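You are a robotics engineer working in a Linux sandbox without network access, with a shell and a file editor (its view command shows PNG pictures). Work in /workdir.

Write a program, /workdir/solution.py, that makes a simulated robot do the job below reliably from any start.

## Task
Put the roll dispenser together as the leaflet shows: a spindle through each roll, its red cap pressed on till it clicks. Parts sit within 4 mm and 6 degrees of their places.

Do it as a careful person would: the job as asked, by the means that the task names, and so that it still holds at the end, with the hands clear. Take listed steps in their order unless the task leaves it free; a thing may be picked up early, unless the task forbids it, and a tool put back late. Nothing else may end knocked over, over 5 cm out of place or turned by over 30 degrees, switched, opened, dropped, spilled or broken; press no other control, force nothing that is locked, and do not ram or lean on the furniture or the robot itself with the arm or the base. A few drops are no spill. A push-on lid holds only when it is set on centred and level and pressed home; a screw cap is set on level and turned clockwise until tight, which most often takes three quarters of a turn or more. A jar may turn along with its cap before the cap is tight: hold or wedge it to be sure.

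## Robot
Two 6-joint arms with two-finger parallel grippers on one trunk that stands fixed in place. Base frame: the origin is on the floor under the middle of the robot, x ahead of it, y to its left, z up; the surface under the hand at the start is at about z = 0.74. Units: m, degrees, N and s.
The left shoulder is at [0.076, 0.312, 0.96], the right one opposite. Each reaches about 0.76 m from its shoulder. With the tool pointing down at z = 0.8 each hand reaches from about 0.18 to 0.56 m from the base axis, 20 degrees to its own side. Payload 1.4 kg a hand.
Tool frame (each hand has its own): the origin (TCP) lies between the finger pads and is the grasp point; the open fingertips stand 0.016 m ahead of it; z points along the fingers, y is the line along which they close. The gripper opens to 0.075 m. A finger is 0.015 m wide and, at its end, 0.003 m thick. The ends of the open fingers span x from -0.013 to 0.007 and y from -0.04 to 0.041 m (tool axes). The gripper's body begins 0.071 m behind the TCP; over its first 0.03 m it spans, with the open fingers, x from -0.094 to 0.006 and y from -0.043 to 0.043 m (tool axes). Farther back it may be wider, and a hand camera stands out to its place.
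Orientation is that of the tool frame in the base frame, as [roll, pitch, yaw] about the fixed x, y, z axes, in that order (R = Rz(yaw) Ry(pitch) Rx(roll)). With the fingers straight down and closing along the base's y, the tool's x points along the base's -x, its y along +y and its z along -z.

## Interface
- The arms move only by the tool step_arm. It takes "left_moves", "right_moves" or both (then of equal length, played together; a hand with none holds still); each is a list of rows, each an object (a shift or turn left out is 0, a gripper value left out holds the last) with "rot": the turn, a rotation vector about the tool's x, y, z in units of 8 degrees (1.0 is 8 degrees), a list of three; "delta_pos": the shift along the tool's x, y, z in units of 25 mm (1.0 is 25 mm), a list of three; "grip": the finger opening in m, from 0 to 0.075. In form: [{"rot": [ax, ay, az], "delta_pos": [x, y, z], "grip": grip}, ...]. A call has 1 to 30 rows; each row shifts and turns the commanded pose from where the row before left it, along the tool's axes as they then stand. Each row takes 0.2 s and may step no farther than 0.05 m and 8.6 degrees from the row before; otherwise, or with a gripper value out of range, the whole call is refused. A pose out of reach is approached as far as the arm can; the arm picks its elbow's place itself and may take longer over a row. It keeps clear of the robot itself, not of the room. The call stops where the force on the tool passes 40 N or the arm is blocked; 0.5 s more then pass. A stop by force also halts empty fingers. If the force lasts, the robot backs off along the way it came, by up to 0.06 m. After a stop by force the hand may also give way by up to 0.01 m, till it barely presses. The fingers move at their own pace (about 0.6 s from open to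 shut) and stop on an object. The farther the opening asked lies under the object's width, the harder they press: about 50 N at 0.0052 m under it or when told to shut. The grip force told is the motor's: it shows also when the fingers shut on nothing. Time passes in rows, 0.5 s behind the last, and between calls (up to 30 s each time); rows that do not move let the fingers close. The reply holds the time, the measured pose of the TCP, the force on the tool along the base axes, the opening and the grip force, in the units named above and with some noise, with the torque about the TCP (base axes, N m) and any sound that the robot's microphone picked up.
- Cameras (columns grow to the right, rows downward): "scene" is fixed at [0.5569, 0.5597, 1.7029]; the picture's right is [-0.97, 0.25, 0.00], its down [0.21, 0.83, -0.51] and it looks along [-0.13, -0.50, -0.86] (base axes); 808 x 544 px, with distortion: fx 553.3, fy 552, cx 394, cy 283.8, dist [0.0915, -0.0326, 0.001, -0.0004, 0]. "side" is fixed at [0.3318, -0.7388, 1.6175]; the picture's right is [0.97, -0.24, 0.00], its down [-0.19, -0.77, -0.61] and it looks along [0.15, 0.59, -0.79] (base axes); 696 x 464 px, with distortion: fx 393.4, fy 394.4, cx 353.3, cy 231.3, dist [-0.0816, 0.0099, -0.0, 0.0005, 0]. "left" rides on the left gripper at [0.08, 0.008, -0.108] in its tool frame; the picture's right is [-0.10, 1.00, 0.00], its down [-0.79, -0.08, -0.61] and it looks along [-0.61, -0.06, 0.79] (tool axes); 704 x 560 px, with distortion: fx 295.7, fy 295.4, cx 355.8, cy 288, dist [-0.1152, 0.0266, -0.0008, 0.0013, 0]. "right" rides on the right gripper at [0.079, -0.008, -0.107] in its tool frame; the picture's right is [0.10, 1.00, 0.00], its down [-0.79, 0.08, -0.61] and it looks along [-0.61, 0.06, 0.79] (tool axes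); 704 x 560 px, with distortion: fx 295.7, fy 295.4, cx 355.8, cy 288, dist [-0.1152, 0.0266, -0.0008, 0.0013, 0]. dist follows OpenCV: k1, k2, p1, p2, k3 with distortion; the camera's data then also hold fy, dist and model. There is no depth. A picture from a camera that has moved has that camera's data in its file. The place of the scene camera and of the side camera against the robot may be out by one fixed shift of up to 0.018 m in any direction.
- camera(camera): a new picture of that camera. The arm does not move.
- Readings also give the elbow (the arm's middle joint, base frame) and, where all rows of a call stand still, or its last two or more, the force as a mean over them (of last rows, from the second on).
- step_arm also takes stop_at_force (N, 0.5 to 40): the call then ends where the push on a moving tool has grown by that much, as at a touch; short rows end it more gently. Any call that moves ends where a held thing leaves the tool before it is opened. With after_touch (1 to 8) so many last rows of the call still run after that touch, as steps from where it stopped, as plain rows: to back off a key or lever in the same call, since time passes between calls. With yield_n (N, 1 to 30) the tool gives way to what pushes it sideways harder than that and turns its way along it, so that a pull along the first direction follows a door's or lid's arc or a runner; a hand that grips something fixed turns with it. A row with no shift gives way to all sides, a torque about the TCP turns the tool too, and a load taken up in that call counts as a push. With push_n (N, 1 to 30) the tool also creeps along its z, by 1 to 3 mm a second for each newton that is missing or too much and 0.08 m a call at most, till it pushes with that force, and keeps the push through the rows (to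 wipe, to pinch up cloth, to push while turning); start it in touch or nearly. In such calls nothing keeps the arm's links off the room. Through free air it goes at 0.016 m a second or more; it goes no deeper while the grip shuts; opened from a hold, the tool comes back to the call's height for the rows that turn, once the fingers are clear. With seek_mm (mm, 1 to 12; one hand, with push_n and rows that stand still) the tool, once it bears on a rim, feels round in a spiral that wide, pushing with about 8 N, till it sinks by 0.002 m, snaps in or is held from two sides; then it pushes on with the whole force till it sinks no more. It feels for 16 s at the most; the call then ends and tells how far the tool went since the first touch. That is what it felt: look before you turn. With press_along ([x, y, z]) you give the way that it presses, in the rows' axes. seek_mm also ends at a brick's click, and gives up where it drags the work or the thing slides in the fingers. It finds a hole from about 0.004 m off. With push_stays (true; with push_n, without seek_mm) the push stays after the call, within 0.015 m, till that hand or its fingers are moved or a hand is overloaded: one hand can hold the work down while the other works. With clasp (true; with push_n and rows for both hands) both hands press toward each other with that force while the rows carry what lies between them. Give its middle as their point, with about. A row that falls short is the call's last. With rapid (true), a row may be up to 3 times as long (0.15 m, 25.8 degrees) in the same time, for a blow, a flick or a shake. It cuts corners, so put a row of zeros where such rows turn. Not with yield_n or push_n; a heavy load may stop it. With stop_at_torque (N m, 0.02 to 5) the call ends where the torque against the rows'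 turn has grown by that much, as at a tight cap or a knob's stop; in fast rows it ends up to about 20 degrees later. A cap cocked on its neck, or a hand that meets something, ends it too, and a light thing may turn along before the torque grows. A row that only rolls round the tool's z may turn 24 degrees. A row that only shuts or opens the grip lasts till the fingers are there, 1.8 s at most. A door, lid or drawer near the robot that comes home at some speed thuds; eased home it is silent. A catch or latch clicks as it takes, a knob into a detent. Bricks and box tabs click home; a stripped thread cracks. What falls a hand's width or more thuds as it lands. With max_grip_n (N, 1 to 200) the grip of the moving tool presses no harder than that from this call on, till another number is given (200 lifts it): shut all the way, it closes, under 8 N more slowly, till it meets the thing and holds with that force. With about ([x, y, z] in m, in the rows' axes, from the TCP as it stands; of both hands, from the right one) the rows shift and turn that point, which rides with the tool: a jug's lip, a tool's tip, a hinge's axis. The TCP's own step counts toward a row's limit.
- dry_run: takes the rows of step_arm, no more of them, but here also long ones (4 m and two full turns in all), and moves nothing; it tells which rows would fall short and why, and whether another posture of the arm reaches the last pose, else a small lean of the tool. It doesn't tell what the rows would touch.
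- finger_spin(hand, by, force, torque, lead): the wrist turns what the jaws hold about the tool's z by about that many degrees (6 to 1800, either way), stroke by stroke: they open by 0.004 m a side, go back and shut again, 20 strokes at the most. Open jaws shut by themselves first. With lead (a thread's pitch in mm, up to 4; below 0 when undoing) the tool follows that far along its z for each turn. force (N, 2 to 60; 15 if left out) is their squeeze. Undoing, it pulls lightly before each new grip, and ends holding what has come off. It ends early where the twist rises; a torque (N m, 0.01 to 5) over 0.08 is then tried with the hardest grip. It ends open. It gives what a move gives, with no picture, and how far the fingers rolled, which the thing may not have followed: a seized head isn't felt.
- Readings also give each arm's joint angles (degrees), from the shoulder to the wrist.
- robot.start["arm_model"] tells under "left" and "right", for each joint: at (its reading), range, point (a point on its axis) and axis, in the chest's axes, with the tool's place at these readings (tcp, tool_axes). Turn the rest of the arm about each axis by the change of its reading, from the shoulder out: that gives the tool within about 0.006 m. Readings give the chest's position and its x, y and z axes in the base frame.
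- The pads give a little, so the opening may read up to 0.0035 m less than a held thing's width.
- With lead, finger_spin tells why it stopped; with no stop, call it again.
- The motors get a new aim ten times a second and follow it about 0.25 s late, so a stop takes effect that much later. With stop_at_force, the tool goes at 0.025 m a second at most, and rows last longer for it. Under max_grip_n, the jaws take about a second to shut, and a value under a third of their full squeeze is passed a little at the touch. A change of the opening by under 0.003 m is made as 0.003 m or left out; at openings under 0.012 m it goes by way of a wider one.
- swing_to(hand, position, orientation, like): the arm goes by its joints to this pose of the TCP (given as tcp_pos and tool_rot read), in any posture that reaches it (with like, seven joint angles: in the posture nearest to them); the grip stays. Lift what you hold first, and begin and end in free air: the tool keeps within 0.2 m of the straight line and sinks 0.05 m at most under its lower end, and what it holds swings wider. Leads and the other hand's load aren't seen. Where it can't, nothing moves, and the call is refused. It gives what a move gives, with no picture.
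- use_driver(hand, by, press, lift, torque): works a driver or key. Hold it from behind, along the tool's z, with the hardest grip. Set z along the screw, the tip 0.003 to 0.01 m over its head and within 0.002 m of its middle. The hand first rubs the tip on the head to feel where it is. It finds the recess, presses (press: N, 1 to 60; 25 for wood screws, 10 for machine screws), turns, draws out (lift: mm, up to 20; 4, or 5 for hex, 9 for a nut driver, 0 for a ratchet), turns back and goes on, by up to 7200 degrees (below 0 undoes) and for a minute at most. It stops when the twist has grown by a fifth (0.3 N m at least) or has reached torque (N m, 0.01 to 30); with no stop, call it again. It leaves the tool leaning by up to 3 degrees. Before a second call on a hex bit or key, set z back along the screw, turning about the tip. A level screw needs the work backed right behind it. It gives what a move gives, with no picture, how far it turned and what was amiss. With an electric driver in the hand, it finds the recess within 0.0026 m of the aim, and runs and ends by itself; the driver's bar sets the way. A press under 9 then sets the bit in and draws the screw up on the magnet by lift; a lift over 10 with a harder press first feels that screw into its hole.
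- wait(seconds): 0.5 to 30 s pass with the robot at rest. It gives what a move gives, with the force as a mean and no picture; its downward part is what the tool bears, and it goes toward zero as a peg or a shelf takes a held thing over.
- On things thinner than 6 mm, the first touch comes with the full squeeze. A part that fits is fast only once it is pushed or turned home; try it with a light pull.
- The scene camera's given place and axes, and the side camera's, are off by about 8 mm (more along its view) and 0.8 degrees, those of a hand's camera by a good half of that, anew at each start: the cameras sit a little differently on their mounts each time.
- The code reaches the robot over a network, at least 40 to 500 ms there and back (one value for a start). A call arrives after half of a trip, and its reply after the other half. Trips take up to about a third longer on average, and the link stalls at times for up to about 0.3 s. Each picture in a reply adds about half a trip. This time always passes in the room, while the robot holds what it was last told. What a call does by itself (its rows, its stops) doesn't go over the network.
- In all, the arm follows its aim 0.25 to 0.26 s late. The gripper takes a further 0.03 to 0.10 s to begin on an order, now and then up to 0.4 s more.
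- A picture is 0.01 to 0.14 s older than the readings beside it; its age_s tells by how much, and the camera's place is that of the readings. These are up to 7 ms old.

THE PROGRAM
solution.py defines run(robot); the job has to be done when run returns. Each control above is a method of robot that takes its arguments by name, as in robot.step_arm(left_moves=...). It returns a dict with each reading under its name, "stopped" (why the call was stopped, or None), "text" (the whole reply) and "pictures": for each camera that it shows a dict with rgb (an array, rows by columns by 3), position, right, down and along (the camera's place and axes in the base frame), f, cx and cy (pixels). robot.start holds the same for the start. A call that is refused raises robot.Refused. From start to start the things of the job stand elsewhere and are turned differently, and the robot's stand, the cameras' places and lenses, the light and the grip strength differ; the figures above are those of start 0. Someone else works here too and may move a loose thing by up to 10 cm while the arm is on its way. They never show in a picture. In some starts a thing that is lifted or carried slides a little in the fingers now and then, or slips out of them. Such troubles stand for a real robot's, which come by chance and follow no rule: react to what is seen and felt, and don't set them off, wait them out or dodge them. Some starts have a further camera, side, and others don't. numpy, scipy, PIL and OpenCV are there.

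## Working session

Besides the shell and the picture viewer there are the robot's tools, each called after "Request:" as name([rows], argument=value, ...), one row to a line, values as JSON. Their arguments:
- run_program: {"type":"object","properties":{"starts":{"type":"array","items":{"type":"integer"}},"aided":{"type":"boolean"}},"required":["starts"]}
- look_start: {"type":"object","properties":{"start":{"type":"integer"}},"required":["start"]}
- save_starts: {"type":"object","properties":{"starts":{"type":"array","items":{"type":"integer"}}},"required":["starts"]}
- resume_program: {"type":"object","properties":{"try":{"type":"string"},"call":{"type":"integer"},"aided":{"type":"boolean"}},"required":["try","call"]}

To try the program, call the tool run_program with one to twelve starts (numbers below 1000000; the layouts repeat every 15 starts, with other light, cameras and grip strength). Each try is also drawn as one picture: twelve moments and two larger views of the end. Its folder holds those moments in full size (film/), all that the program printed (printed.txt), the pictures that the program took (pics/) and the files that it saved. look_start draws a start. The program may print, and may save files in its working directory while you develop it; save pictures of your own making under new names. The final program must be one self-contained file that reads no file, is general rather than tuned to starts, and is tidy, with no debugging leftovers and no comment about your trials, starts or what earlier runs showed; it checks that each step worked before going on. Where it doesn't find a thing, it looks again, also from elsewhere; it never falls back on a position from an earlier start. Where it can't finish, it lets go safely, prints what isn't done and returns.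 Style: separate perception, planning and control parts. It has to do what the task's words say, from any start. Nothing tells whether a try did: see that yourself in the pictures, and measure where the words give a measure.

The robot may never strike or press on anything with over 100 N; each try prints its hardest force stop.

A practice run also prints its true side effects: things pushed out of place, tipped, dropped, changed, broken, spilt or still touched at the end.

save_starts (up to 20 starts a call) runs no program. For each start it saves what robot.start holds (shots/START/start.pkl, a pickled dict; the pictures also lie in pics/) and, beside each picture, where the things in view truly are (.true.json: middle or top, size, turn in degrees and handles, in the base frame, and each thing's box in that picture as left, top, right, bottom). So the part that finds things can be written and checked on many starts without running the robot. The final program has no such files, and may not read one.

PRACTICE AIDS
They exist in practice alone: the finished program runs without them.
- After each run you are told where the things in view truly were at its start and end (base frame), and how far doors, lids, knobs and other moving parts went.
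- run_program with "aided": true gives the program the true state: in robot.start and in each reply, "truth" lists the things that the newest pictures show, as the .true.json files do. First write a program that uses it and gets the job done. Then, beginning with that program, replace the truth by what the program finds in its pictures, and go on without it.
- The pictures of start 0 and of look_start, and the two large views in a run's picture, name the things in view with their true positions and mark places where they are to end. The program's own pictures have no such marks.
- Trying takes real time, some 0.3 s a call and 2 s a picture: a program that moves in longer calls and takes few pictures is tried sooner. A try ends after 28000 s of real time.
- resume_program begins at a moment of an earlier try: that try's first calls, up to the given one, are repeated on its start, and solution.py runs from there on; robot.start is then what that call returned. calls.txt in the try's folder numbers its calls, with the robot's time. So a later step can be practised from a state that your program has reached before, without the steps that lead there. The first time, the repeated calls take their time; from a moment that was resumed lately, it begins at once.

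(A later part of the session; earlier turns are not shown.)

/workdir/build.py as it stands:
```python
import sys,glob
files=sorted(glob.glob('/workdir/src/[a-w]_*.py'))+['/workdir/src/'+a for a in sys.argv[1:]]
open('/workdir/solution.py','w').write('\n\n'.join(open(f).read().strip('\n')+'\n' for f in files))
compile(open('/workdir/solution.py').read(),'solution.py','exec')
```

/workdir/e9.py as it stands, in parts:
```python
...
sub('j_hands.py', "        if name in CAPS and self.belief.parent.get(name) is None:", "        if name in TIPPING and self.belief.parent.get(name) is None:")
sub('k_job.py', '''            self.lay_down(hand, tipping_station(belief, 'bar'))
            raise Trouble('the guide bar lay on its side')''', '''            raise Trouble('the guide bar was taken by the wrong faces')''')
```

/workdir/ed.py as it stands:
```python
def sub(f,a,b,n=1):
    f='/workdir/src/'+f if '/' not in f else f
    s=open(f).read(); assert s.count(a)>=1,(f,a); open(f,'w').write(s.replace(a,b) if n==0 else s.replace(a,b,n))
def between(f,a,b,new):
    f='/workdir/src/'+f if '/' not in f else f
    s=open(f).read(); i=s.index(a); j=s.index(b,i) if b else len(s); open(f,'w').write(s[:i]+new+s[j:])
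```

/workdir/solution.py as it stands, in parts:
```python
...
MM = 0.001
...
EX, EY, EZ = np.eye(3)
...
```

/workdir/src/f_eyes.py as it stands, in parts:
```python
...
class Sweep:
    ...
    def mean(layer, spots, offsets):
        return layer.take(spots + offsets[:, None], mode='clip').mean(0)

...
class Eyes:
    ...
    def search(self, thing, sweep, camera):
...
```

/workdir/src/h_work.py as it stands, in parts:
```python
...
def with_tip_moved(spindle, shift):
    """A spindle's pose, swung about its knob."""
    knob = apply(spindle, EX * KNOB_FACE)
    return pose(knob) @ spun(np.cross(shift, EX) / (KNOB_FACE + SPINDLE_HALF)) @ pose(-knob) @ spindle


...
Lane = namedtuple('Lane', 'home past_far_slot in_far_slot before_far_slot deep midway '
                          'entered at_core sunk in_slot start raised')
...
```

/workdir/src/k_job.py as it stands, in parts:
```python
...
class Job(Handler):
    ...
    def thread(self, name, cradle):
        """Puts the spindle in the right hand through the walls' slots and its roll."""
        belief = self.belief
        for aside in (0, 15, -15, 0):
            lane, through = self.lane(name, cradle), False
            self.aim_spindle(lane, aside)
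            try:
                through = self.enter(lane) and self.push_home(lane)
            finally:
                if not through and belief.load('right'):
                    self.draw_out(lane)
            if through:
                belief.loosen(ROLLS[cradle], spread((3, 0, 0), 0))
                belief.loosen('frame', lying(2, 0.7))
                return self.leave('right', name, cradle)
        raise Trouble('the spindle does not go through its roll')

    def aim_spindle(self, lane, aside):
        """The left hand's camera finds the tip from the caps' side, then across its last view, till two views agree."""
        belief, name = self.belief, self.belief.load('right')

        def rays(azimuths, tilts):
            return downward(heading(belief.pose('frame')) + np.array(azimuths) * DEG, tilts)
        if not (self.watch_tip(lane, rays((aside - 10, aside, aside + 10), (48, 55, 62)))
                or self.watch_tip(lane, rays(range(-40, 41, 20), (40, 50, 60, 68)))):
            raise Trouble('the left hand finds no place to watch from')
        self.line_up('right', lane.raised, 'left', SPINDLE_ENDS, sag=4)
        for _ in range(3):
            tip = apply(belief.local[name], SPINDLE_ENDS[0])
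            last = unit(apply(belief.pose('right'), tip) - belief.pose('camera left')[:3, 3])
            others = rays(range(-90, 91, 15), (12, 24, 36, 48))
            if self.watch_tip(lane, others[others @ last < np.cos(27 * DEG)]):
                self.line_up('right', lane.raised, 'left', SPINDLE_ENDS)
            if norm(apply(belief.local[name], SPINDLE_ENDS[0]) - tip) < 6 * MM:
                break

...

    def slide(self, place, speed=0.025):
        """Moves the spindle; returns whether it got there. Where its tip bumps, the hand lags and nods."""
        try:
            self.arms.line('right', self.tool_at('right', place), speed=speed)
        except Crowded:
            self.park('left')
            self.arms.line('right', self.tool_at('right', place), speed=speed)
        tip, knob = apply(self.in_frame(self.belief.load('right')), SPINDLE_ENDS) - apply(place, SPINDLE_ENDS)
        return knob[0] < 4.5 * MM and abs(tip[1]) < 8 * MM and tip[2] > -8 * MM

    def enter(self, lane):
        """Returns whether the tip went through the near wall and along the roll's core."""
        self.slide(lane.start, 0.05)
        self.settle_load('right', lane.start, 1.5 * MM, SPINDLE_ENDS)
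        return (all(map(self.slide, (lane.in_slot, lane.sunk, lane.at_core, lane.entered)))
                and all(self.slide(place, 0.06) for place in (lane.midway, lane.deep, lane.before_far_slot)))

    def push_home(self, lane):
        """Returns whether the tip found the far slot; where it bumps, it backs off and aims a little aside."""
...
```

View /workdir/v/a.png

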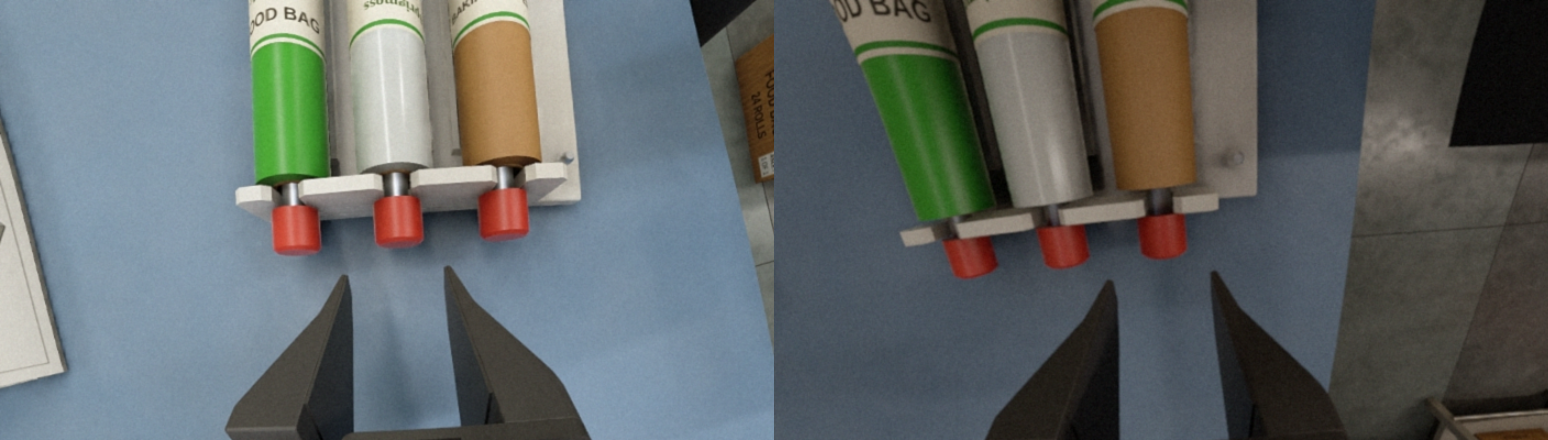

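```bash
cd /workdir; awk '$1>=140 && $1<=208' runs/043_start202/trace.txt | grep -v "settle>\|travel" | sed -e 's/rest:[^ ]* //; s/bar:[^ ]* //; s/ lead\[[^]]*\] push0//; s/ c[123]:[^ ]*//g' | cut -c1-150; grep -n "^====" runs/043_start203/trace.txt | cut -c1-60 | paste -sd' '
```

```text
140 LOOK left by line_up 0.9s frame:3,-3,0/0 green:3,-4,-1/0 white:3,-5,0/0 brown:3,-4,-1/0 s1:-3,-5,1/1 s2:1,-4,0/-127 s3:-1,-4,0/0
145 LOOK left by line_up 0.9s frame:3,-3,0/0 green:3,-4,-1/0 white:3,-4,-1/0 brown:2,-4,-1/0 s1:-3,-5,2/1 s2:2,-4,1/-130 s3:-1,-5,0/0
  148 t258 enter>slide>line R n4 at[ 546 -262  800] F[0 1 0] w26.9 on frame [125.2  15.8  46. ] [369.1  16.   53.8]  
  150 t260 enter>slide>line R n4 at[ 541 -248  794] F[ 5 -6  0] w26.9 on frame [110.2  13.2  39.1] [354.  15.  48.]  
  151 t261 enter>slide>line R n2 at[ 540 -247  797] F[ 4 -6  0] w26.9 on frame [110.5  14.4  28.5] [353.5  14.8  50.3]  
  152 t263 enter>slide>line R n4 at[ 542 -244  795] F[  6 -11  -1] w26.9 on frame [109.5  17.   14.5] [351.2  17.7  47.4]  
  153 t265 thread>draw_out>line R n6 at[ 546 -264  830] F[-3  0 -1] w26.9 on frame [127.   16.6  76.8] [370.8  15.1  84.6]  
158 LOOK left by line_up 1.0s frame:3,-3,0/0 green:3,-4,-1/0 white:3,-5,-1/0 brown:2,-4,-1/0 s1:-2,-5,2/1 s2:3,-4,0/96 s3:0,-5,0/0
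162 LOOK left by line_up 0.8s frame:3,-3,0/0 green:3,-4,-1/0 white:3,-5,-1/0 brown:2,-4,-1/0 s1:-2,-4,2/1 s2:3,-5,0/-104 s3:0,-5,0/0
167 LOOK left by line_up 1.0s frame:3,-3,0/0 green:3,-3,-1/0 white:3,-4,-1/0 brown:2,-4,-1/0 s1:-2,-4,2/0 s2:3,-4,0/-94 s3:0,-5,0/0
  168 t282 enter>slide>line R n4 at[ 546 -260  800] F[0 0 1] w26.9 on frame [125.3  17.   45.5] [369.2  16.3  54.5]  
  170 t285 enter>slide>line R n5 at[ 540 -241  795] F[ 3 -1 -1] w26.9 on frame [105.5  16.3  42.5] [349.4  16.4  49.2]  
  171 t287 enter>slide>line R n3 at[ 539 -241  799] F[-2  0  0] w26.9 on frame [105.7  16.8  35.9] [349.1  16.   52.6]  
  172 t288 enter>slide>line R n3 at[ 537 -230  799] F[ 4  0 -1] w26.9 on frame [94.7 16.1 34.7] [338.1  17.1  52.4]  
  173 t289 enter>slide>line R n3 at[ 532 -217  797] F[4 0 0] w26.9 on frame [80.2 16.3 33.8] [323.6  15.9  50.5]  
  174 t291 <genexpr>>slide>line R n4 at[ 519 -175  797] F[4 0 0] w26.9 on frame [37.2 16.7 33.2] [280.6  15.9  50.6]  
  175 t293 <genexpr>>slide>line R n6 at[ 504 -123  793] F[ 2 -2 -1] w26.9 on frame [-17.7  15.5  34.6] [225.9  16.5  47.2]  
  176 t297 thread>draw_out>line R n17 at[ 545 -264  829] F[ 0 -1 -2] w26.9 on frame [128.9  15.8  73.4] [372.6  14.8  83.6]  
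181 LOOK left by line_up 1.0s frame:3,-3,0/0 green:3,-4,-1/0 white:3,-4,-1/0 brown:2,-4,-1/0 s1:-2,-4,2/0 s2:2,-4,-1/-91 s3:0,-5,-1/-1
186 LOOK left by line_up 0.9s frame:3,-3,0/0 green:3,-4,-1/0 white:3,-4,-1/0 brown:2,-4,-1/0 s1:0,-6,2/0 s2:2,-4,0/-87 s3:0,-6,-1/-1
  188 t313 enter>slide>line R n4 at[ 545 -260  798] F[0 0 0] w26.9 on frame [122.8  15.   45.3] [366.7  15.9  53.3]  
  192 t317 enter>slide>line R n4 at[ 539 -249  795] F[ 5 -5 -1] w26.9 on frame [110.5  12.1  43.1] [354.4  13.2  50.1]  
  193 t318 enter>slide>line R n2 at[ 541 -247  795] F[ 4 -6  1] w26.9 on frame [110.8  14.1  24.9] [353.6  16.3  49.5]  
  194 t320 thread>draw_out>line R n5 at[ 546 -265  828] F[ 0  0 -2] w26.9 on frame [128.5  16.8  75.3] [372.3  16.   83.3]  
197 LOOK left by line_up 0.9s frame:3,-3,0/0 green:3,-4,-1/0 white:3,-4,-1/0 brown:3,-4,-1/0 s1:0,-6,2/0 s2:2,-2,1/74 s3:0,-5,-1/0
201 LOOK left by line_up 0.8s frame:3,-3,0/0 green:3,-4,-1/0 white:3,-4,-1/0 brown:3,-4,-1/0 s1:1,-6,2/0 s2:2,-3,1/-81 s3:0,-5,-1/0
203 LOOK left by line_up 0.9s frame:3,-3,0/0 green:3,-4,-1/0 white:3,-4,-1/0 brown:3,-4,-1/0 s1:-2,-4,1/0 s2:2,-4,1/-80 s3:0,-5,-1/0
  206 t334 enter>slide>line R n4 at[ 546 -260  796] F[-1  0  1] w26.9 on frame [125.7  16.5  44.6] [369.6  16.1  52.2]  
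  207 t336 enter>slide>line R n4 at[ 541 -247  791] F[ 3 -5 -1] w26.9 on frame [111.9  13.4  36.2] [355.6  15.3  47. ]  
  208 t337 thread>draw_out>line R n5 at[ 545 -263  827] F[ 3  1 -2] w26.9 on frame [127.7  14.7  74. ] [371.5  14.3  82.8]  
18:==== place_frame() after call 18 t46 19:==== place_frame() after call 18 t46 33:==== place_frame() after call 31 t87 48:==== place_frame() after call 45 t120 63:==== seat_roll(0,) after call 59 t154 81:==== seat_roll(1,) after call 76 t189 98:==== adjust('white roll', 1) after call 92 t222 108:==== seat_roll(2,) after call 101 t243 126:==== fit_spindle() after call 119 t286 163:==== fit_spindle() after call 156 t357 202:==== fit_spindle() after call 194 t421 238:==== adjust('green roll', 0) after call 229 t481 253:==== fit_cap() after call 244 t512 295:==== fit_cap() after call 280 t574 338:==== fit_cap() after call 315 t628 406:==== fit_bar() after call 373 t723 452:==== inspect() after call 418 t800
```

```bash
cd /workdir; cat > t117.py <<'E'
import re,glob,numpy as np
rows=[];fails=[]
for f in sorted(glob.glob('runs/03[569]_*/trace.txt')+glob.glob('runs/04[023]_*/trace.txt')):
    L=open(f).read().split('\n'); cur=None
    for l in L:
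        m=re.search(r'on frame \[([^\]]*)\] \[([^\]]*)\]',l)
        if ('enter>' in l or 'settle_load>settle>line R' in l or '<genexpr>>slide' in l) and m:
            if cur is None and 'enter>slide' in l: cur=[]
            if cur is not None: cur.append(('S' if 'settle' in l else 'M',np.array(m[1].split(),float),np.array(m[2].split(),float)))
        elif cur is not None and ('push_home' in l or 'draw_out' in l):
            ms=[i for i,c in enumerate(cur) if c[0]=='M']
            c=min((76,16,-44),key=lambda y:abs(y-cur[0][1][1]))
            if len(ms)>=8: rows.append([[cur[i][1][1]-c,cur[i][1][2],cur[i][2][0]] for i in [ms[1]-1]+ms[1:8]])
            elif len(ms)>1: fails.append((f[5:17],len(ms),c,cur[ms[1]-1][1][1]-c,cur[ms[-1]][2][0]))
            cur=None
A=np.array(rows); print(len(A)); print(A.mean(0).round(1).T); print(A.std(0).round(1).T); print(A.max(0).round(1).T[2])
print([(f[0][-3:],f[1],f[2],round(f[3],1)) for f in fails]); print(np.mean([f[3] for f in fails if f[1]<5]))
E
python3 t117.py | sed 's/np.float64//g'; grep -n "def spindle_shape" -A8 src/c_shape.py; grep -n "def with_spindle" -A8 src/c_shape.py
```

```text
192
[[-0.000e+00 -6.000e-01 -2.000e-01 -3.000e-01 -2.000e-01 -2.000e-01
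  -4.000e-01 -5.000e-01]
 [ 4.380e+01  4.320e+01  3.610e+01  3.440e+01  3.370e+01  3.420e+01
   3.590e+01  3.970e+01]
 [ 3.690e+02  3.503e+02  3.482e+02  3.377e+02  3.242e+02  2.819e+02
   2.224e+02  1.529e+02]]
[[0.8 0.9 0.7 0.6 0.5 0.6 0.7 1. ]
 [0.8 2.2 1.5 1.1 0.8 1.2 1.5 1.3]
 [0.5 1.  0.9 0.8 0.8 0.9 1.2 1.2]]
[371.  352.7 350.6 339.6 327.5 284.4 224.8 155.7]
[('152', 2, 76, (-0.3)), ('160', 2, -44, (-0.4)), ('163', 2, -44, (0.0)), ('165', 2, 76, (0.7)), ('165', 2, 76, (-1.1)), ('173', 2, -44, (0.1)), ('175', 6, 76, (0.5)), ('176', 2, 16, (-0.9)), ('176', 2, 16, (-0.5)), ('171', 2, 76, (1.2)), ('171', 2, 76, (0.5)), ('179', 2, 16, (-1.0)), ('181', 4, -44, (0.1)), ('184', 2, 76, (-1.0)), ('184', 2, 76, (-0.5)), ('185', 2, -44, (-0.2)), ('185', 2, -44, (-0.7)), ('165', 4, 76, (-0.7)), ('165', 4, 76, (-0.8)), ('165', 4, 76, (-0.1)), ('165', 4, 76, (-0.7)), ('171', 2, 76, (-0.2)), ('171', 2, 16, (-0.9)), ('191', 4, 76, (0.1)), ('195', 2, 16, (-0.3)), ('198', 2, 76, (0.2)), ('198', 7, 76, (-0.8)), ('200', 2, 16, (-1.2)), ('201', 2, 76, (-0.9)), ('202', 4, 16, (0.4)), ('202', 7, 16, (0.8)), ('202', 3, 16, (0.8)), ('202', 2, 16, (0.5)), ('202', 2, 16, (1.0)), ('202', 2, 16, (0.5)), ('207', 2, 16, (-1.0))]
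-0.22121212121212114
208:def spindle_shape():
209-    shape = with_spindle(Shape(), np.eye(4))
210-    return shape.patch(range(-125, 101, 25), [0], [0], GREY).patch((117, 127), (-7, 7), [0], DARK).done()
211-
212-
213-def cap_shape():
214-    """x points out of the bore."""
215-    profile = [(-12, 0), (-12, 12), (-10.2, 13.8), (12, 13.8), (12, 0)]
216-    return Shape().turned([(x, r, RED) for x, r in profile]).patch((-8, 8), (-9, 0, 9), [0], RED).done()
201:def with_spindle(shape, T):
202-    """x points from the tip to the knob."""
203-    shaft = [(-133, 0), (-133, 3.1), (-128.4, 6), (111, 6)]
204-    knob = [(111, 6), (111, 12.6), (112, 13.6), (132, 13.6), (133, 12.6), (133, 0)]
205-    return shape.turned([(x, r, STEEL) for x, r in shaft], T).turned([(x, r, DARK) for x, r in knob], T)
206-
207-
208-def spindle_shape():
209-    shape = with_spindle(Shape(), np.eye(4))
```

```bash
cd /workdir; cat > e1.py <<'E'
from ed import *
sub('k_job.py','''        for aside in (0, 15, -15, 0):
            lane, through = self.lane(name, cradle), False
            self.aim_spindle(lane, aside)
            try:
                through = self.enter(lane) and self.push_home(lane)
''','''        for azimuth, aside in ((0, 0), (15, 0), (-15, 0), (0, 2.5), (0, -2.5)):
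            lane, through = self.lane(name, cradle), False
            self.aim_spindle(lane, azimuth)
            try:
                through = self.enter(Lane(*(with_tip_moved(T, EY * aside * MM) for T in lane))) and self.push_home(lane)
''')
sub('k_job.py','def aim_spindle(self, lane, aside):','def aim_spindle(self, lane, azimuth):')
sub('k_job.py','rays((aside - 10, aside, aside + 10), (48, 55, 62))','rays((azimuth - 10, azimuth, azimuth + 10), (48, 55, 62))')
sub('k_job.py','def slide(self, place, speed=0.025):','def slide(self, place, speed=0.025, most_lag=4.5 * MM):')
sub('k_job.py','return knob[0] < 4.5 * MM and','return knob[0] < most_lag and')
sub('k_job.py','all(self.slide(place, 0.06) for place','all(self.slide(place, 0.06, 8 * MM) for place')
E
python3 e1.py; grep -n "def with_tip_moved" -A8 src/h_work.py; python3 build.py; awk 'length>120' solution.py | wc -l; python3 -m pyflakes solution.py 2>&1 | head; grep -n "print(\|open(\|truth\|pickle" solution.py; wc -l solution.py; python3 fake.py 0 0.0 2>&1 | tail -2 | cut -c1-200; sed -n 1,40p solution.py
```

```text
53:def with_tip_moved(spindle, shift):
54-    """A spindle's pose, swung about its knob."""
55-    knob = apply(spindle, EX * KNOB_FACE)
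56-    return pose(knob) @ spun(np.cross(shift, EX) / (KNOB_FACE + SPINDLE_HALF)) @ pose(-knob) @ spindle
57-
58-
59-def is_upset(belief, name):
60-    """Whether a cap stands on end, or the bar lies on its side."""
61-    return name in TIPPING and belief.parent[name] is None and abs(belief.pose(name)[2, int(name == 'bar')]) > 0.75
0
python3.13: No module named pyflakes
2777:        print('Not done: ' + ', '.join(left) if left else 'The dispenser is put together.')
2786:            print(f'Setback: {trouble}')
3204 solution.py
The dispenser is put together.
== 0: t 514 calls 268 pics 51 compute 17 (worst 9.7) real~24 min frame [395.  40.] -84 takes 15 {('seat_roll', 'right', 'frame'): -0.3}
"""Assembles the roll dispenser: three rolls, three spindles, three caps and the guide bar.

The parts of this file: geometry, kinematics, shapes, perception, planning, control, the job.
Lengths are in metres and angles in radians; poses are 4 x 4 matrices in the base frame.
"""
import contextlib
import functools
import itertools
from collections import Counter, namedtuple

import cv2
import numpy as np
from scipy.spatial import ConvexHull, cKDTree
from scipy.spatial.transform import Rotation

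# ======================================================================================
# Geometry
# ======================================================================================
MM = 0.001
DEG = np.pi / 180
EX, EY, EZ = np.eye(3)
TABLE = 0.74
norm = np.linalg.norm


def unit(v):
    v = np.asarray(v, float)
    return v / np.maximum(norm(v, axis=-1, keepdims=True), 1e-12)


def turn(vector):
    """Rotation matrix of a rotation vector."""
    return cv2.Rodrigues(np.asarray(vector, float))[0]


def turn_vector(R):
    return Rotation.from_matrix(R).as_rotvec()


def pose(p=(0, 0, 0), R=None):
```

Request:
run_program(starts=[1209,1210,1211,1212,1213,1214,1215,1216,1217,1218,1219,1220])

```text
start 1209: the program ran to its end; ended at 644 s after 397 calls; force stops 0; side effects: none; picture: runs/044_start1209/film.png
truly, at the start (base frame, m): dispenser frame middle [0.503, 0.091, 0.769], turned -80.0 degrees; baking paper refill middle [0.57, 0.525, 0.762], turned -92.0 degrees; cling film refill middle [0.647, 0.355, 0.762], turned -95.0 degrees; food bag refill middle [0.327, 0.338, 0.762], turned 147.0 degrees; spindle middle [0.514, -0.192, 0.761], turned -2.0 degrees; spindle middle [0.574, -0.194, 0.761], turned -2.0 degrees; spindle middle [0.634, -0.196, 0.761], turned -2.0 degrees; guide bar middle [0.474, -0.378, 0.751], turned 168.0 degrees; end cap middle [0.469, 0.365, 0.754], turned 0.0 degrees; end cap middle [0.51, 0.578, 0.754], turned -19.0 degrees; end cap middle [0.508, 0.444, 0.754], turned 32.0 degrees; foil sample middle [0.298, -0.699, 0.751], turned -2.0 degrees; paper sample middle [0.473, -0.704, 0.751], turned 3.0 degrees; spindle rest middle [0.574, -0.183, 0.752], turned -92.0 degrees
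truly, at the end (base frame, m): dispenser frame middle [0.379, 0.124, 0.769], turned -103.0 degrees; baking paper refill middle [0.337, 0.134, 0.776], turned -103.0 degrees; cling film refill middle [0.395, 0.12, 0.776], turned 77.0 degrees; food bag refill middle [0.452, 0.107, 0.776], turned -102.0 degrees; spindle middle [0.452, 0.104, 0.776], turned -13.0 degrees; spindle middle [0.394, 0.117, 0.776], turned -12.0 degrees; spindle middle [0.335, 0.13, 0.776], turned -13.0 degrees; guide bar middle [0.292, 0.144, 0.765], turned -103.0 degrees; end cap middle [0.481, 0.231, 0.776], turned -12.0 degrees; end cap middle [0.422, 0.245, 0.776], turned 167.0 degrees; end cap middle [0.364, 0.258, 0.776], turned -13.0 degrees; foil sample middle [0.298, -0.699, 0.751], turned -2.0 degrees; paper sample middle [0.473, -0.704, 0.751], turned 3.0 degrees; spindle rest middle [0.574, -0.183, 0.752], turned -92.0 degrees
Setback: the brown roll is no longer in the left hand
The dispenser is put together.

start 1210: the program ran to its end; ended at 662 s after 402 calls; force stops 0; side effects: none; picture: runs/044_start1210/film.png
truly, at the start (base frame, m): dispenser frame middle [0.453, 0.291, 0.769], turned -1.0 degrees; baking paper refill middle [0.514, 0.548, 0.762], turned -84.0 degrees; cling film refill middle [0.685, 0.565, 0.762], turned 178.0 degrees; food bag refill middle [0.371, 0.569, 0.762], turned 38.0 degrees; spindle middle [0.331, 0.006, 0.761], turned -15.0 degrees; spindle middle [0.389, -0.01, 0.761], turned -15.0 degrees; spindle middle [0.447, -0.025, 0.761], turned -15.0 degrees; guide bar middle [0.616, -0.249, 0.751], turned -17.0 degrees; end cap middle [0.331, 0.69, 0.754], turned 30.0 degrees; end cap middle [0.521, 0.765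, 0.754], turned -18.0 degrees; end cap middle [0.597, 0.634, 0.754], turned -19.0 degrees; spindle rest middle [0.391, 0.001, 0.752], turned -105.0 degrees
truly, at the end (base frame, m): dispenser frame middle [0.35, 0.339, 0.769], turned -92.0 degrees; baking paper refill middle [0.306, 0.343, 0.776], turned 88.0 degrees; cling film refill middle [0.365, 0.341, 0.776], turned -92.0 degrees; food bag refill middle [0.426, 0.339, 0.776], turned -92.0 degrees; spindle middle [0.306, 0.337, 0.776], turned -2.0 degrees; spindle middle [0.366, 0.335, 0.776], turned -2.0 degrees; spindle middle [0.426, 0.333, 0.776], turned 178.0 degrees; guide bar middle [0.262, 0.343, 0.765], turned 88.0 degrees; end cap middle [0.431, 0.464, 0.776], turned -2.0 degrees; end cap middle [0.311, 0.468, 0.776], turned -2.0 degrees; end cap middle [0.371, 0.466, 0.776], turned -2.0 degrees; foil sample middle [0.298, -0.499, 0.751], turned -2.0 degrees; paper sample middle [0.473, -0.504, 0.751], turned 3.0 degrees; sample box inner wall middle [0.388, -0.619, 0.741], turned to -0.0 degrees (shut 90.0, open 0.0); sample box right front ear middle [0.251, -0.682, 0.741], turned to -0.0 degrees (shut 90.0, open 0.0); sample box wall top middle [0.388, -0.65, 0.741], turned to -0.0 degrees (shut 90.0, open 0.0)
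truly, parts that move: sample box inner wall turns from 90 (shut) to 0 (open) degrees: -0 at the start, -0 to -0 on the way, -0 at the end; sample box right front ear turns from 90 (shut) to 0 (open) degrees: -0 at the start, -0 to -0 on the way, -0 at the end; sample box wall top turns from 90 (shut) to 0 (open) degrees: -0 at the start, -0 to -0 on the way, -0 at the end; sample box front wall turns from 90 (shut) to 0 (open) degrees: -0 at the start, -0 to -0 on the way, -0 at the end; sample box left front ear turns from 90 (shut) to 0 (open) degrees: -0 at the start, -0 to -0 on the way, -0 at the end
Setback: the left hand has no clear way
The dispenser is put together.

start 1211: the program ran to its end; ended at 566 s after 349 calls; force stops 0; side effects: none; picture: runs/044_start1211/film.png
truly, at the start (base frame, m): dispenser frame middle [0.528, -0.159, 0.769], turned -87.0 degrees; baking paper refill middle [0.482, 0.08, 0.762], turned -84.0 degrees; cling film refill middle [0.633, 0.162, 0.762], turned 90.0 degrees; food bag refill middle [0.335, -0.189, 0.762], turned 77.0 degrees; spindle middle [0.506, -0.433, 0.761], turned 3.0 degrees; spindle middle [0.566, -0.43, 0.761], turned 3.0 degrees; spindle middle [0.626, -0.427, 0.761], turned 3.0 degrees; guide bar middle [0.6, -0.674, 0.751], turned 161.0 degrees; end cap middle [0.375, 0.197, 0.754], turned -29.0 degrees; end cap middle [0.39, 0.294, 0.754], turned 37.0 degrees; end cap middle [0.384, 0.1, 0.754], turned 1.0 degrees; red label screen middle [0.457, 0.625, 0.746], turned -85.0 degrees; yellow label screen middle [0.542, 0.647, 0.746], turned -93.0 degrees; spindle rest middle [0.565, -0.419, 0.752], turned -87.0 degrees
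truly, at the end (base frame, m): dispenser frame middle [0.351, -0.217, 0.769], turned -113.0 degrees; baking paper refill middle [0.311, -0.201, 0.776], turned -113.0 degrees; cling film refill middle [0.367, -0.222, 0.776], turned -113.0 degrees; food bag refill middle [0.42, -0.248, 0.776], turned 67.0 degrees; spindle middle [0.42, -0.251, 0.776], turned -23.0 degrees; spindle middle [0.365, -0.227, 0.776], turned -23.0 degrees; spindle middle [0.309, -0.203, 0.776], turned -23.0 degrees; guide bar middle [0.27, -0.181, 0.765], turned -113.0 degrees; end cap middle [0.361, -0.083, 0.776], turned -23.0 degrees; end cap middle [0.417, -0.107, 0.776], turned -23.0 degrees; end cap middle [0.471, -0.131, 0.776], turned 156.0 degrees; red label screen middle [0.457, 0.625, 0.746], turned -85.0 degrees; spindle rest middle [0.566, -0.419, 0.752], turned -87.0 degrees; yellow label screen middle [0.542, 0.647, 0.746], turned -93.0 degrees
truly, parts that move: sample box inner wall turns from 90 (shut) to 0 (open) degrees: -0 at the start, -0 to -0 on the way, -0 at the end
The dispenser is put together.

start 1212: the program ran to its end; ended at 589 s after 408 calls; force stops 0; side effects: none; picture: runs/044_start1212/film.png
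truly, at the start (base frame, m): dispenser frame middle [0.576, 0.028, 0.769], turned -95.0 degrees; baking paper refill middle [0.384, 0.378, 0.762], turned 0.0 degrees; cling film refill middle [0.682, 0.309, 0.762], turned 104.0 degrees; food bag refill middle [0.378, 0.253, 0.762], turned -143.0 degrees; spindle middle [0.447, -0.279, 0.761], turned 17.0 degrees; spindle middle [0.504, -0.261, 0.761], turned 17.0 degrees; spindle middle [0.562, -0.243, 0.761], turned 17.0 degrees; guide bar middle [0.5, -0.525, 0.751], turned 24.0 degrees; end cap middle [0.404, 0.445, 0.754], turned -14.0 degrees; end cap middle [0.564, 0.512, 0.754], turned 15.0 degrees; end cap middle [0.528, 0.459, 0.754], turned 32.0 degrees; spindle rest middle [0.501, -0.251, 0.752], turned -73.0 degrees
truly, at the end (base frame, m): dispenser frame middle [0.47, 0.076, 0.769], turned -77.0 degrees; baking paper refill middle [0.428, 0.065, 0.776], turned -77.0 degrees; cling film refill middle [0.486, 0.081, 0.776], turned -76.0 degrees; food bag refill middle [0.545, 0.094, 0.776], turned 103.0 degrees; spindle middle [0.545, 0.089, 0.776], turned -167.0 degrees; spindle middle [0.428, 0.062, 0.776], turned 13.0 degrees; spindle middle [0.486, 0.076, 0.776], turned 13.0 degrees; guide bar middle [0.383, 0.057, 0.765], turned 103.0 degrees; end cap middle [0.456, 0.203, 0.776], turned 13.0 degrees; end cap middle [0.515, 0.217, 0.776], turned 13.0 degrees; end cap middle [0.398, 0.19, 0.776], turned 13.0 degrees; spindle rest middle [0.501, -0.251, 0.752], turned -72.0 degrees; foil sample middle [0.348, -0.749, 0.751], turned -2.0 degrees
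truly, parts that move: sample box inner wall turns from 90 (shut) to 0 (open) degrees: -0 at the start, -0 to -0 on the way, -0 at the end; sample box wall top turns from 90 (shut) to 0 (open) degrees: -0 at the start, -0 to -0 on the way, -0 at the end
The dispenser is put together.

start 1213: the program ran to its end; ended at 514 s after 363 calls; force stops 0; side effects: none; picture: runs/044_start1213/film.png
truly, at the start (base frame, m): dispenser frame middle [0.57, 0.047, 0.769], turned -91.0 degrees; baking paper refill middle [0.576, 0.29, 0.762], turned -94.0 degrees; cling film refill middle [0.656, 0.28, 0.762], turned -84.0 degrees; food bag refill middle [0.39, 0.283, 0.762], turned -6.0 degrees; spindle middle [0.392, -0.279, 0.761], turned 26.0 degrees; spindle middle [0.446, -0.254, 0.761], turned 26.0 degrees; spindle middle [0.501, -0.228, 0.761], turned 26.0 degrees; guide bar middle [0.67, -0.483, 0.751], turned -2.0 degrees; end cap middle [0.478, 0.421, 0.754], turned 9.0 degrees; end cap middle [0.514, 0.507, 0.754], turned -2.0 degrees; end cap middle [0.44, 0.347, 0.754], turned -19.0 degrees; spindle rest middle [0.441, -0.244, 0.752], turned -64.0 degrees
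truly, at the end (base frame, m): dispenser frame middle [0.369, 0.096, 0.769], turned -73.0 degrees; baking paper refill middle [0.328, 0.085, 0.776], turned 107.0 degrees; cling film refill middle [0.384, 0.102, 0.776], turned 107.0 degrees; food bag refill middle [0.442, 0.12, 0.776], turned -73.0 degrees; spindle middle [0.442, 0.115, 0.776], turned -163.0 degrees; spindle middle [0.328, 0.08, 0.776], turned 17.0 degrees; spindle middle [0.386, 0.097, 0.776], turned 17.0 degrees; guide bar middle [0.284, 0.07, 0.765], turned 107.0 degrees; end cap middle [0.347, 0.222, 0.776], turned 17.0 degrees; end cap middle [0.29, 0.205, 0.776], turned 17.0 degrees; end cap middle [0.404, 0.24, 0.776], turned 17.0 degrees; spindle rest middle [0.442, -0.244, 0.752], turned -64.0 degrees; foil sample middle [0.348, -0.749, 0.751], turned -2.0 degrees
truly, parts that move: sample box inner wall turns from 90 (shut) to 0 (open) degrees: -0 at the start, -0 to -0 on the way, -0 at the end
The dispenser is put together.

start 1214: the program ran to its end; ended at 696 s after 443 calls; force stops 0; side effects: none; picture: runs/044_start1214/film.png
truly, at the start (base frame, m): dispenser frame middle [0.553, -0.21, 0.769], turned -97.0 degrees; baking paper refill middle [0.493, 0.047, 0.762], turned -107.0 degrees; cling film refill middle [0.694, 0.127, 0.762], turned -113.0 degrees; food bag refill middle [0.34, -0.191, 0.762], turned -67.0 degrees; spindle middle [0.41, -0.535, 0.761], turned 30.0 degrees; spindle middle [0.462, -0.504, 0.761], turned 30.0 degrees; spindle middle [0.514, -0.474, 0.761], turned 30.0 degrees; guide bar middle [0.525, -0.737, 0.751], turned 20.0 degrees; end cap middle [0.427, 0.182, 0.754], turned 27.0 degrees; end cap middle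 [0.484, 0.297, 0.754], turned 29.0 degrees; end cap middle [0.397, 0.096, 0.754], turned -15.0 degrees; red label screen middle [0.457, 0.575, 0.746], turned -85.0 degrees; spindle rest middle [0.456, -0.495, 0.752], turned -60.0 degrees; yellow label screen middle [0.542, 0.597, 0.746], turned -93.0 degrees
truly, at the end (base frame, m): dispenser frame middle [0.346, -0.164, 0.769], turned -80.0 degrees; baking paper refill middle [0.303, -0.172, 0.776], turned 100.0 degrees; cling film refill middle [0.362, -0.159, 0.776], turned 100.0 degrees; food bag refill middle [0.421, -0.149, 0.776], turned 100.0 degrees; spindle middle [0.304, -0.175, 0.776], turned 10.0 degrees; spindle middle [0.363, -0.165, 0.776], turned 10.0 degrees; spindle middle [0.422, -0.155, 0.776], turned -170.0 degrees; guide bar middle [0.259, -0.18, 0.765], turned -80.0 degrees; end cap middle [0.281, -0.046, 0.776], turned 10.0 degrees; end cap middle [0.341, -0.036, 0.776], turned 10.0 degrees; end cap middle [0.4, -0.026, 0.776], turned 10.0 degrees; spindle rest middle [0.456, -0.495, 0.752], turned -60.0 degrees; red label screen middle [0.457, 0.575, 0.746], turned -85.0 degrees; yellow label screen middle [0.542, 0.597, 0.746], turned -93.0 degrees
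truly, parts that move: sample box inner wall turns from 90 (shut) to 0 (open) degrees: -0 at the start, -0 to -0 on the way, -0 at the end; sample box wall top turns from 90 (shut) to 0 (open) degrees: -0 at the start, -0 to -0 on the way, -0 at the end
The dispenser is put together.

start 1215: the program ran to its end; ended at 575 s after 402 calls; force stops 0; side effects: none; picture: runs/044_start1215/film.png
truly, at the start (base frame, m): dispenser frame middle [0.329, 0.037, 0.769], turned -177.0 degrees; baking paper refill middle [0.369, 0.314, 0.762], turned -93.0 degrees; cling film refill middle [0.723, 0.286, 0.762], turned 14.0 degrees; food bag refill middle [0.569, -0.042, 0.762], turned 27.0 degrees; spindle middle [0.414, -0.312, 0.761], turned 3.0 degrees; spindle middle [0.474, -0.309, 0.761], turned 3.0 degrees; spindle middle [0.534, -0.306, 0.761], turned 3.0 degrees; guide bar middle [0.509, -0.533, 0.751], turned 171.0 degrees; end cap middle [0.521, 0.275, 0.754], turned 19.0 degrees; end cap middle [0.437, 0.347, 0.754], turned -22.0 degrees; end cap middle [0.567, 0.385, 0.754], turned -16.0 degrees; spindle rest middle [0.473, -0.298, 0.752], turned -87.0 degrees; foil sample middle [0.298, -0.799, 0.751], turned -2.0 degrees
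truly, at the end (base frame, m): dispenser frame middle [0.362, 0.056, 0.769], turned -77.0 degrees; baking paper refill middle [0.318, 0.047, 0.776], turned 102.0 degrees; cling film refill middle [0.377, 0.06, 0.776], turned -78.0 degrees; food bag refill middle [0.436, 0.074, 0.776], turned -77.0 degrees; spindle middle [0.32, 0.043, 0.776], turned 12.0 degrees; spindle middle [0.436, 0.069, 0.776], turned 13.0 degrees; spindle middle [0.378, 0.055, 0.776], turned 12.0 degrees; guide bar middle [0.275, 0.037, 0.765], turned -77.0 degrees; end cap middle [0.35, 0.183, 0.776], turned 12.0 degrees; end cap middle [0.408, 0.196, 0.776], turned 13.0 degrees; end cap middle [0.292, 0.171, 0.776], turned 12.0 degrees; spindle rest middle [0.473, -0.298, 0.752], turned -87.0 degrees; foil sample middle [0.298, -0.799, 0.751], turned -2.0 degrees
The dispenser is put together.

start 1216: the program ran to its end; ended at 642 s after 434 calls; force stops 0; side effects: none; picture: runs/044_start1216/film.png
truly, at the start (base frame, m): dispenser frame middle [0.512, 0.25, 0.769], turned -85.0 degrees; baking paper refill middle [0.25, 0.682, 0.762], turned -90.0 degrees; cling film refill middle [0.271, 0.342, 0.762], turned 72.0 degrees; food bag refill middle [0.561, 0.514, 0.762], turned -73.0 degrees; spindle middle [0.299, -0.072, 0.761], turned 32.0 degrees; spindle middle [0.35, -0.04, 0.761], turned 32.0 degrees; spindle middle [0.401, -0.008, 0.761], turned 32.0 degrees; guide bar middle [0.511, -0.253, 0.751], turned -14.0 degrees; end cap middle [0.378, 0.642, 0.754], turned 11.0 degrees; end cap middle [0.5, 0.701, 0.754], turned -4.0 degrees; end cap middle [0.444, 0.674, 0.754], turned -19.0 degrees; foil sample middle [0.248, -0.549, 0.751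], turned -2.0 degrees; paper sample middle [0.423, -0.554, 0.751], turned 3.0 degrees; spindle rest middle [0.344, -0.031, 0.752], turned -58.0 degrees; sample box inner wall middle [0.338, -0.669, 0.741], turned to -0.0 degrees (shut 90.0, open 0.0); sample box wall top middle [0.338, -0.7, 0.741], turned to -0.0 degrees (shut 90.0, open 0.0)
truly, at the end (base frame, m): dispenser frame middle [0.459, 0.302, 0.769], turned -108.0 degrees; baking paper refill middle [0.418, 0.318, 0.776], turned 72.0 degrees; cling film refill middle [0.474, 0.298, 0.776], turned -109.0 degrees; food bag refill middle [0.531, 0.282, 0.776], turned 72.0 degrees; spindle middle [0.53, 0.275, 0.776], turned 162.0 degrees; spindle middle [0.473, 0.293, 0.776], turned 162.0 degrees; spindle middle [0.416, 0.312, 0.776], turned -18.0 degrees; guide bar middle [0.374, 0.331, 0.765], turned 72.0 degrees; end cap middle [0.457, 0.436, 0.776], turned -18.0 degrees; end cap middle [0.514, 0.418, 0.776], turned -18.0 degrees; end cap middle [0.571, 0.399, 0.776], turned -18.0 degrees; foil sample middle [0.248, -0.549, 0.751], turned -2.0 degrees; paper sample middle [0.423, -0.554, 0.751], turned 3.0 degrees; sample box inner wall middle [0.338, -0.669, 0.741], turned to -0.0 degrees (shut 90.0, open 0.0); sample box wall top middle [0.338, -0.7, 0.741], turned to -0.0 degrees (shut 90.0, open 0.0); sample box front wall middle [0.338, -0.731, 0.741], turned to -0.0 degrees (shut 90.0, open 0.0)
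truly, parts that move: sample box inner wall turns from 90 (shut) to 0 (open) degrees: -0 at the start, -0 to -0 on the way, -0 at the end; sample box wall top turns from 90 (shut) to 0 (open) degrees: -0 at the start, -0 to -0 on the way, -0 at the end; sample box front wall turns from 90 (shut) to 0 (open) degrees: -0 at the start, -0 to -0 on the way, -0 at the end; sample box right front ear turns from 90 (shut) to 0 (open) degrees: -0 at the start, -0 to -0 on the way, -0 at the end
The dispenser is put together.

start 1217: the program ran to its end; ended at 615 s after 395 calls; force stops 0; side effects: none; picture: runs/044_start1217/film.png
truly, at the start (base frame, m): dispenser frame middle [0.553, -0.029, 0.769], turned -92.0 degrees; baking paper refill middle [0.525, 0.208, 0.762], turned -81.0 degrees; cling film refill middle [0.623, 0.236, 0.762], turned -83.0 degrees; food bag refill middle [0.371, 0.251, 0.762], turned -165.0 degrees; spindle middle [0.435, -0.303, 0.761], turned -9.0 degrees; spindle middle [0.494, -0.312, 0.761], turned -9.0 degrees; spindle middle [0.554, -0.322, 0.761], turned -9.0 degrees; guide bar middle [0.625, -0.56, 0.751], turned -145.0 degrees; end cap middle [0.426, 0.34, 0.754], turned -4.0 degrees; end cap middle [0.352, 0.467, 0.754], turned 13.0 degrees; end cap middle [0.479, 0.381, 0.754], turned -37.0 degrees; spindle rest middle [0.496, -0.301, 0.752], turned -99.0 degrees; red label screen middle [0.457, 0.775, 0.746], turned -85.0 degrees
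truly, at the end (base frame, m): dispenser frame middle [0.35, 0.038, 0.769], turned -83.0 degrees; baking paper refill middle [0.307, 0.033, 0.776], turned 97.0 degrees; cling film refill middle [0.365, 0.042, 0.776], turned 97.0 degrees; food bag refill middle [0.426, 0.047, 0.776], turned 97.0 degrees; spindle middle [0.306, 0.029, 0.776], turned 7.0 degrees; spindle middle [0.366, 0.036, 0.776], turned 7.0 degrees; spindle middle [0.425, 0.043, 0.776], turned 7.0 degrees; guide bar middle [0.261, 0.028, 0.765], turned -83.0 degrees; end cap middle [0.291, 0.159, 0.776], turned 7.0 degrees; end cap middle [0.41, 0.173, 0.776], turned 7.0 degrees; end cap middle [0.35, 0.166, 0.776], turned 7.0 degrees; spindle rest middle [0.495, -0.301, 0.752], turned -100.0 degrees; foil sample middle [0.298, -0.799, 0.751], turned -2.0 degrees
truly, parts that move: sample box inner wall turns from 90 (shut) to 0 (open) degrees: -0 at the start, -0 to -0 on the way, -0 at the end; sample box left front ear turns from 90 (shut) to 0 (open) degrees: -0 at the start, -0 to -0 on the way, -0 at the end
Setback: the white roll is no longer in the left hand
The dispenser is put together.

start 1218: the program ran to its end; ended at 672 s after 399 calls; force stops 0; side effects: none; picture: runs/044_start1218/film.png
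truly, at the start (base frame, m): dispenser frame middle [0.506, 0.087, 0.769], turned -82.0 degrees; baking paper refill middle [0.491, 0.339, 0.762], turned -90.0 degrees; cling film refill middle [0.724, 0.385, 0.762], turned 4.0 degrees; food bag refill middle [0.351, 0.334, 0.762], turned 161.0 degrees; spindle middle [0.437, -0.209, 0.761], turned 2.0 degrees; spindle middle [0.497, -0.207, 0.761], turned 2.0 degrees; spindle middle [0.557, -0.205, 0.761], turned 2.0 degrees; guide bar middle [0.723, -0.259, 0.751], turned -79.0 degrees; end cap middle [0.44, 0.494, 0.754], turned -30.0 degrees; end cap middle [0.472, 0.552, 0.754], turned 35.0 degrees; end cap middle [0.603, 0.529, 0.754], turned -7.0 degrees; spindle rest middle [0.496, -0.196, 0.752], turned -88.0 degrees; foil sample middle [0.298, -0.699, 0.751], turned -2.0 degrees; paper sample middle [0.473, -0.704, 0.751], turned 3.0 degrees
truly, at the end (base frame, m): dispenser frame middle [0.357, 0.125, 0.769], turned -83.0 degrees; baking paper refill middle [0.313, 0.12, 0.776], turned 97.0 degrees; cling film refill middle [0.373, 0.13, 0.776], turned -83.0 degrees; food bag refill middle [0.433, 0.135, 0.776], turned 97.0 degrees; spindle middle [0.432, 0.13, 0.776], turned -173.0 degrees; spindle middle [0.373, 0.123, 0.776], turned 7.0 degrees; spindle middle [0.314, 0.116, 0.776], turned 7.0 degrees; guide bar middle [0.269, 0.115, 0.765], turned 97.0 degrees; end cap middle [0.357, 0.253, 0.776], turned 7.0 degrees; end cap middle [0.416, 0.26, 0.776], turned 7.0 degrees; end cap middle [0.298, 0.246, 0.776], turned -173.0 degrees; foil sample middle [0.298, -0.699, 0.751], turned -2.0 degrees; spindle rest middle [0.496, -0.196, 0.752], turned -88.0 degrees; paper sample middle [0.473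, -0.704, 0.751], turned 3.0 degrees
The dispenser is put together.

start 1219: the program ran to its end; ended at 167 s after 91 calls; force stops 0; side effects: none; picture: runs/044_start1219/film.png
truly, at the start (base frame, m): dispenser frame middle [0.493, -0.258, 0.769], turned -93.0 degrees; baking paper refill middle [0.507, -0.023, 0.762], turned -89.0 degrees; cling film refill middle [0.711, 0.067, 0.762], turned -25.0 degrees; food bag refill middle [0.256, -0.202, 0.762], turned -96.0 degrees; spindle middle [0.441, -0.524, 0.761], turned -4.0 degrees; spindle middle [0.501, -0.528, 0.761], turned -4.0 degrees; spindle middle [0.561, -0.532, 0.761], turned -4.0 degrees; guide bar middle [0.291, -0.575, 0.751], turned -58.0 degrees; end cap middle [0.324, 0.133, 0.754], turned 26.0 degrees; end cap middle [0.359, 0.228, 0.754], turned 25.0 degrees; end cap middle [0.458, 0.16, 0.754], turned 2.0 degrees; spindle rest middle [0.501, -0.517, 0.752], turned -94.0 degrees; leaflet middle [0.724, -0.283, 0.873], turned -88.0 degrees
truly, at the end (base frame, m): dispenser frame middle [0.493, -0.258, 0.769], turned -93.0 degrees; baking paper refill middle [0.507, -0.023, 0.762], turned -89.0 degrees; cling film refill middle [0.711, 0.067, 0.762], turned -25.0 degrees; food bag refill middle [0.252, -0.202, 0.762], turned -96.0 degrees; spindle middle [0.441, -0.524, 0.761], turned -4.0 degrees; spindle middle [0.501, -0.528, 0.761], turned -4.0 degrees; spindle middle [0.561, -0.532, 0.761], turned -4.0 degrees; guide bar middle [0.291, -0.575, 0.751], turned -58.0 degrees; end cap middle [0.324, 0.133, 0.754], turned 26.0 degrees; end cap middle [0.359, 0.228, 0.754], turned 25.0 degrees; end cap middle [0.458, 0.16, 0.754], turned 2.0 degrees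; red label screen middle [0.407, 0.525, 0.746], turned -85.0 degrees; yellow label screen middle [0.492, 0.547, 0.746], turned -93.0 degrees; spindle rest middle [0.501, -0.517, 0.752], turned -94.0 degrees
Setback: index 14 is out of bounds for axis 0 with size 14
Setback: index 14 is out of bounds for axis 0 with size 14
Setback: index 14 is out of bounds for axis 0 with size 14
Setback: index 14 is out of bounds for axis 0 with size 14
Setback: index 14 is out of bounds for axis 0 with size 14
Setback: index 14 is out of bounds for axis 0 with size 14
Not done: setting up the frame, laying in the green roll, laying in the white roll, laying in the brown roll, fitting spindle 1, fitting spindle 2, fitting spindle 3, fitting cap 1, fitting cap 2, fitting cap 3, fitting the guide bar

start 1220: the program ran to its end; ended at 637 s after 416 calls; force stops 0; side effects: none; picture: runs/044_start1220/film.png
truly, at the start (base frame, m): dispenser frame middle [0.359, -0.227, 0.769], turned 93.0 degrees; baking paper refill middle [0.553, -0.114, 0.762], turned -92.0 degrees; cling film refill middle [0.62, -0.061, 0.762], turned -91.0 degrees; food bag refill middle [0.466, 0.202, 0.762], turned -178.0 degrees; spindle middle [0.351, -0.517, 0.761], turned -24.0 degrees; spindle middle [0.406, -0.541, 0.761], turned -24.0 degrees; spindle middle [0.461, -0.566, 0.761], turned -24.0 degrees; guide bar middle [0.542, -0.806, 0.751], turned 177.0 degrees; end cap middle [0.345, 0.057, 0.754], turned -23.0 degrees; end cap middle [0.445, 0.137, 0.754], turned 17.0 degrees; end cap middle [0.571, 0.088, 0.754], turned -6.0 degrees; red label screen middle [0.457, 0.475, 0.746], turned -85.0 degrees; yellow label screen middle [0.542, 0.497, 0.746],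 turned -93.0 degrees; spindle rest middle [0.41, -0.531, 0.752], turned -114.0 degrees
truly, at the end (base frame, m): dispenser frame middle [0.339, -0.174, 0.769], turned -71.0 degrees; baking paper refill middle [0.296, -0.188, 0.776], turned 109.0 degrees; cling film refill middle [0.354, -0.168, 0.776], turned 110.0 degrees; food bag refill middle [0.411, -0.147, 0.776], turned 109.0 degrees; spindle middle [0.299, -0.193, 0.776], turned 19.0 degrees; spindle middle [0.355, -0.173, 0.776], turned -161.0 degrees; spindle middle [0.412, -0.153, 0.776], turned -161.0 degrees; guide bar middle [0.254, -0.204, 0.765], turned 109.0 degrees; end cap middle [0.311, -0.05, 0.776], turned 19.0 degrees; end cap middle [0.369, -0.03, 0.776], turned 19.0 degrees; end cap middle [0.256, -0.069, 0.776], turned 19.0 degrees; spindle rest middle [0.41, -0.531, 0.752], turned -114.0 degrees
truly, parts that move: sample box inner wall turns from 90 (shut) to 0 (open) degrees: -0 at the start, -0 to -0 on the way, -0 at the end
Setback: the green roll is no longer in the left hand
The dispenser is put together.
```

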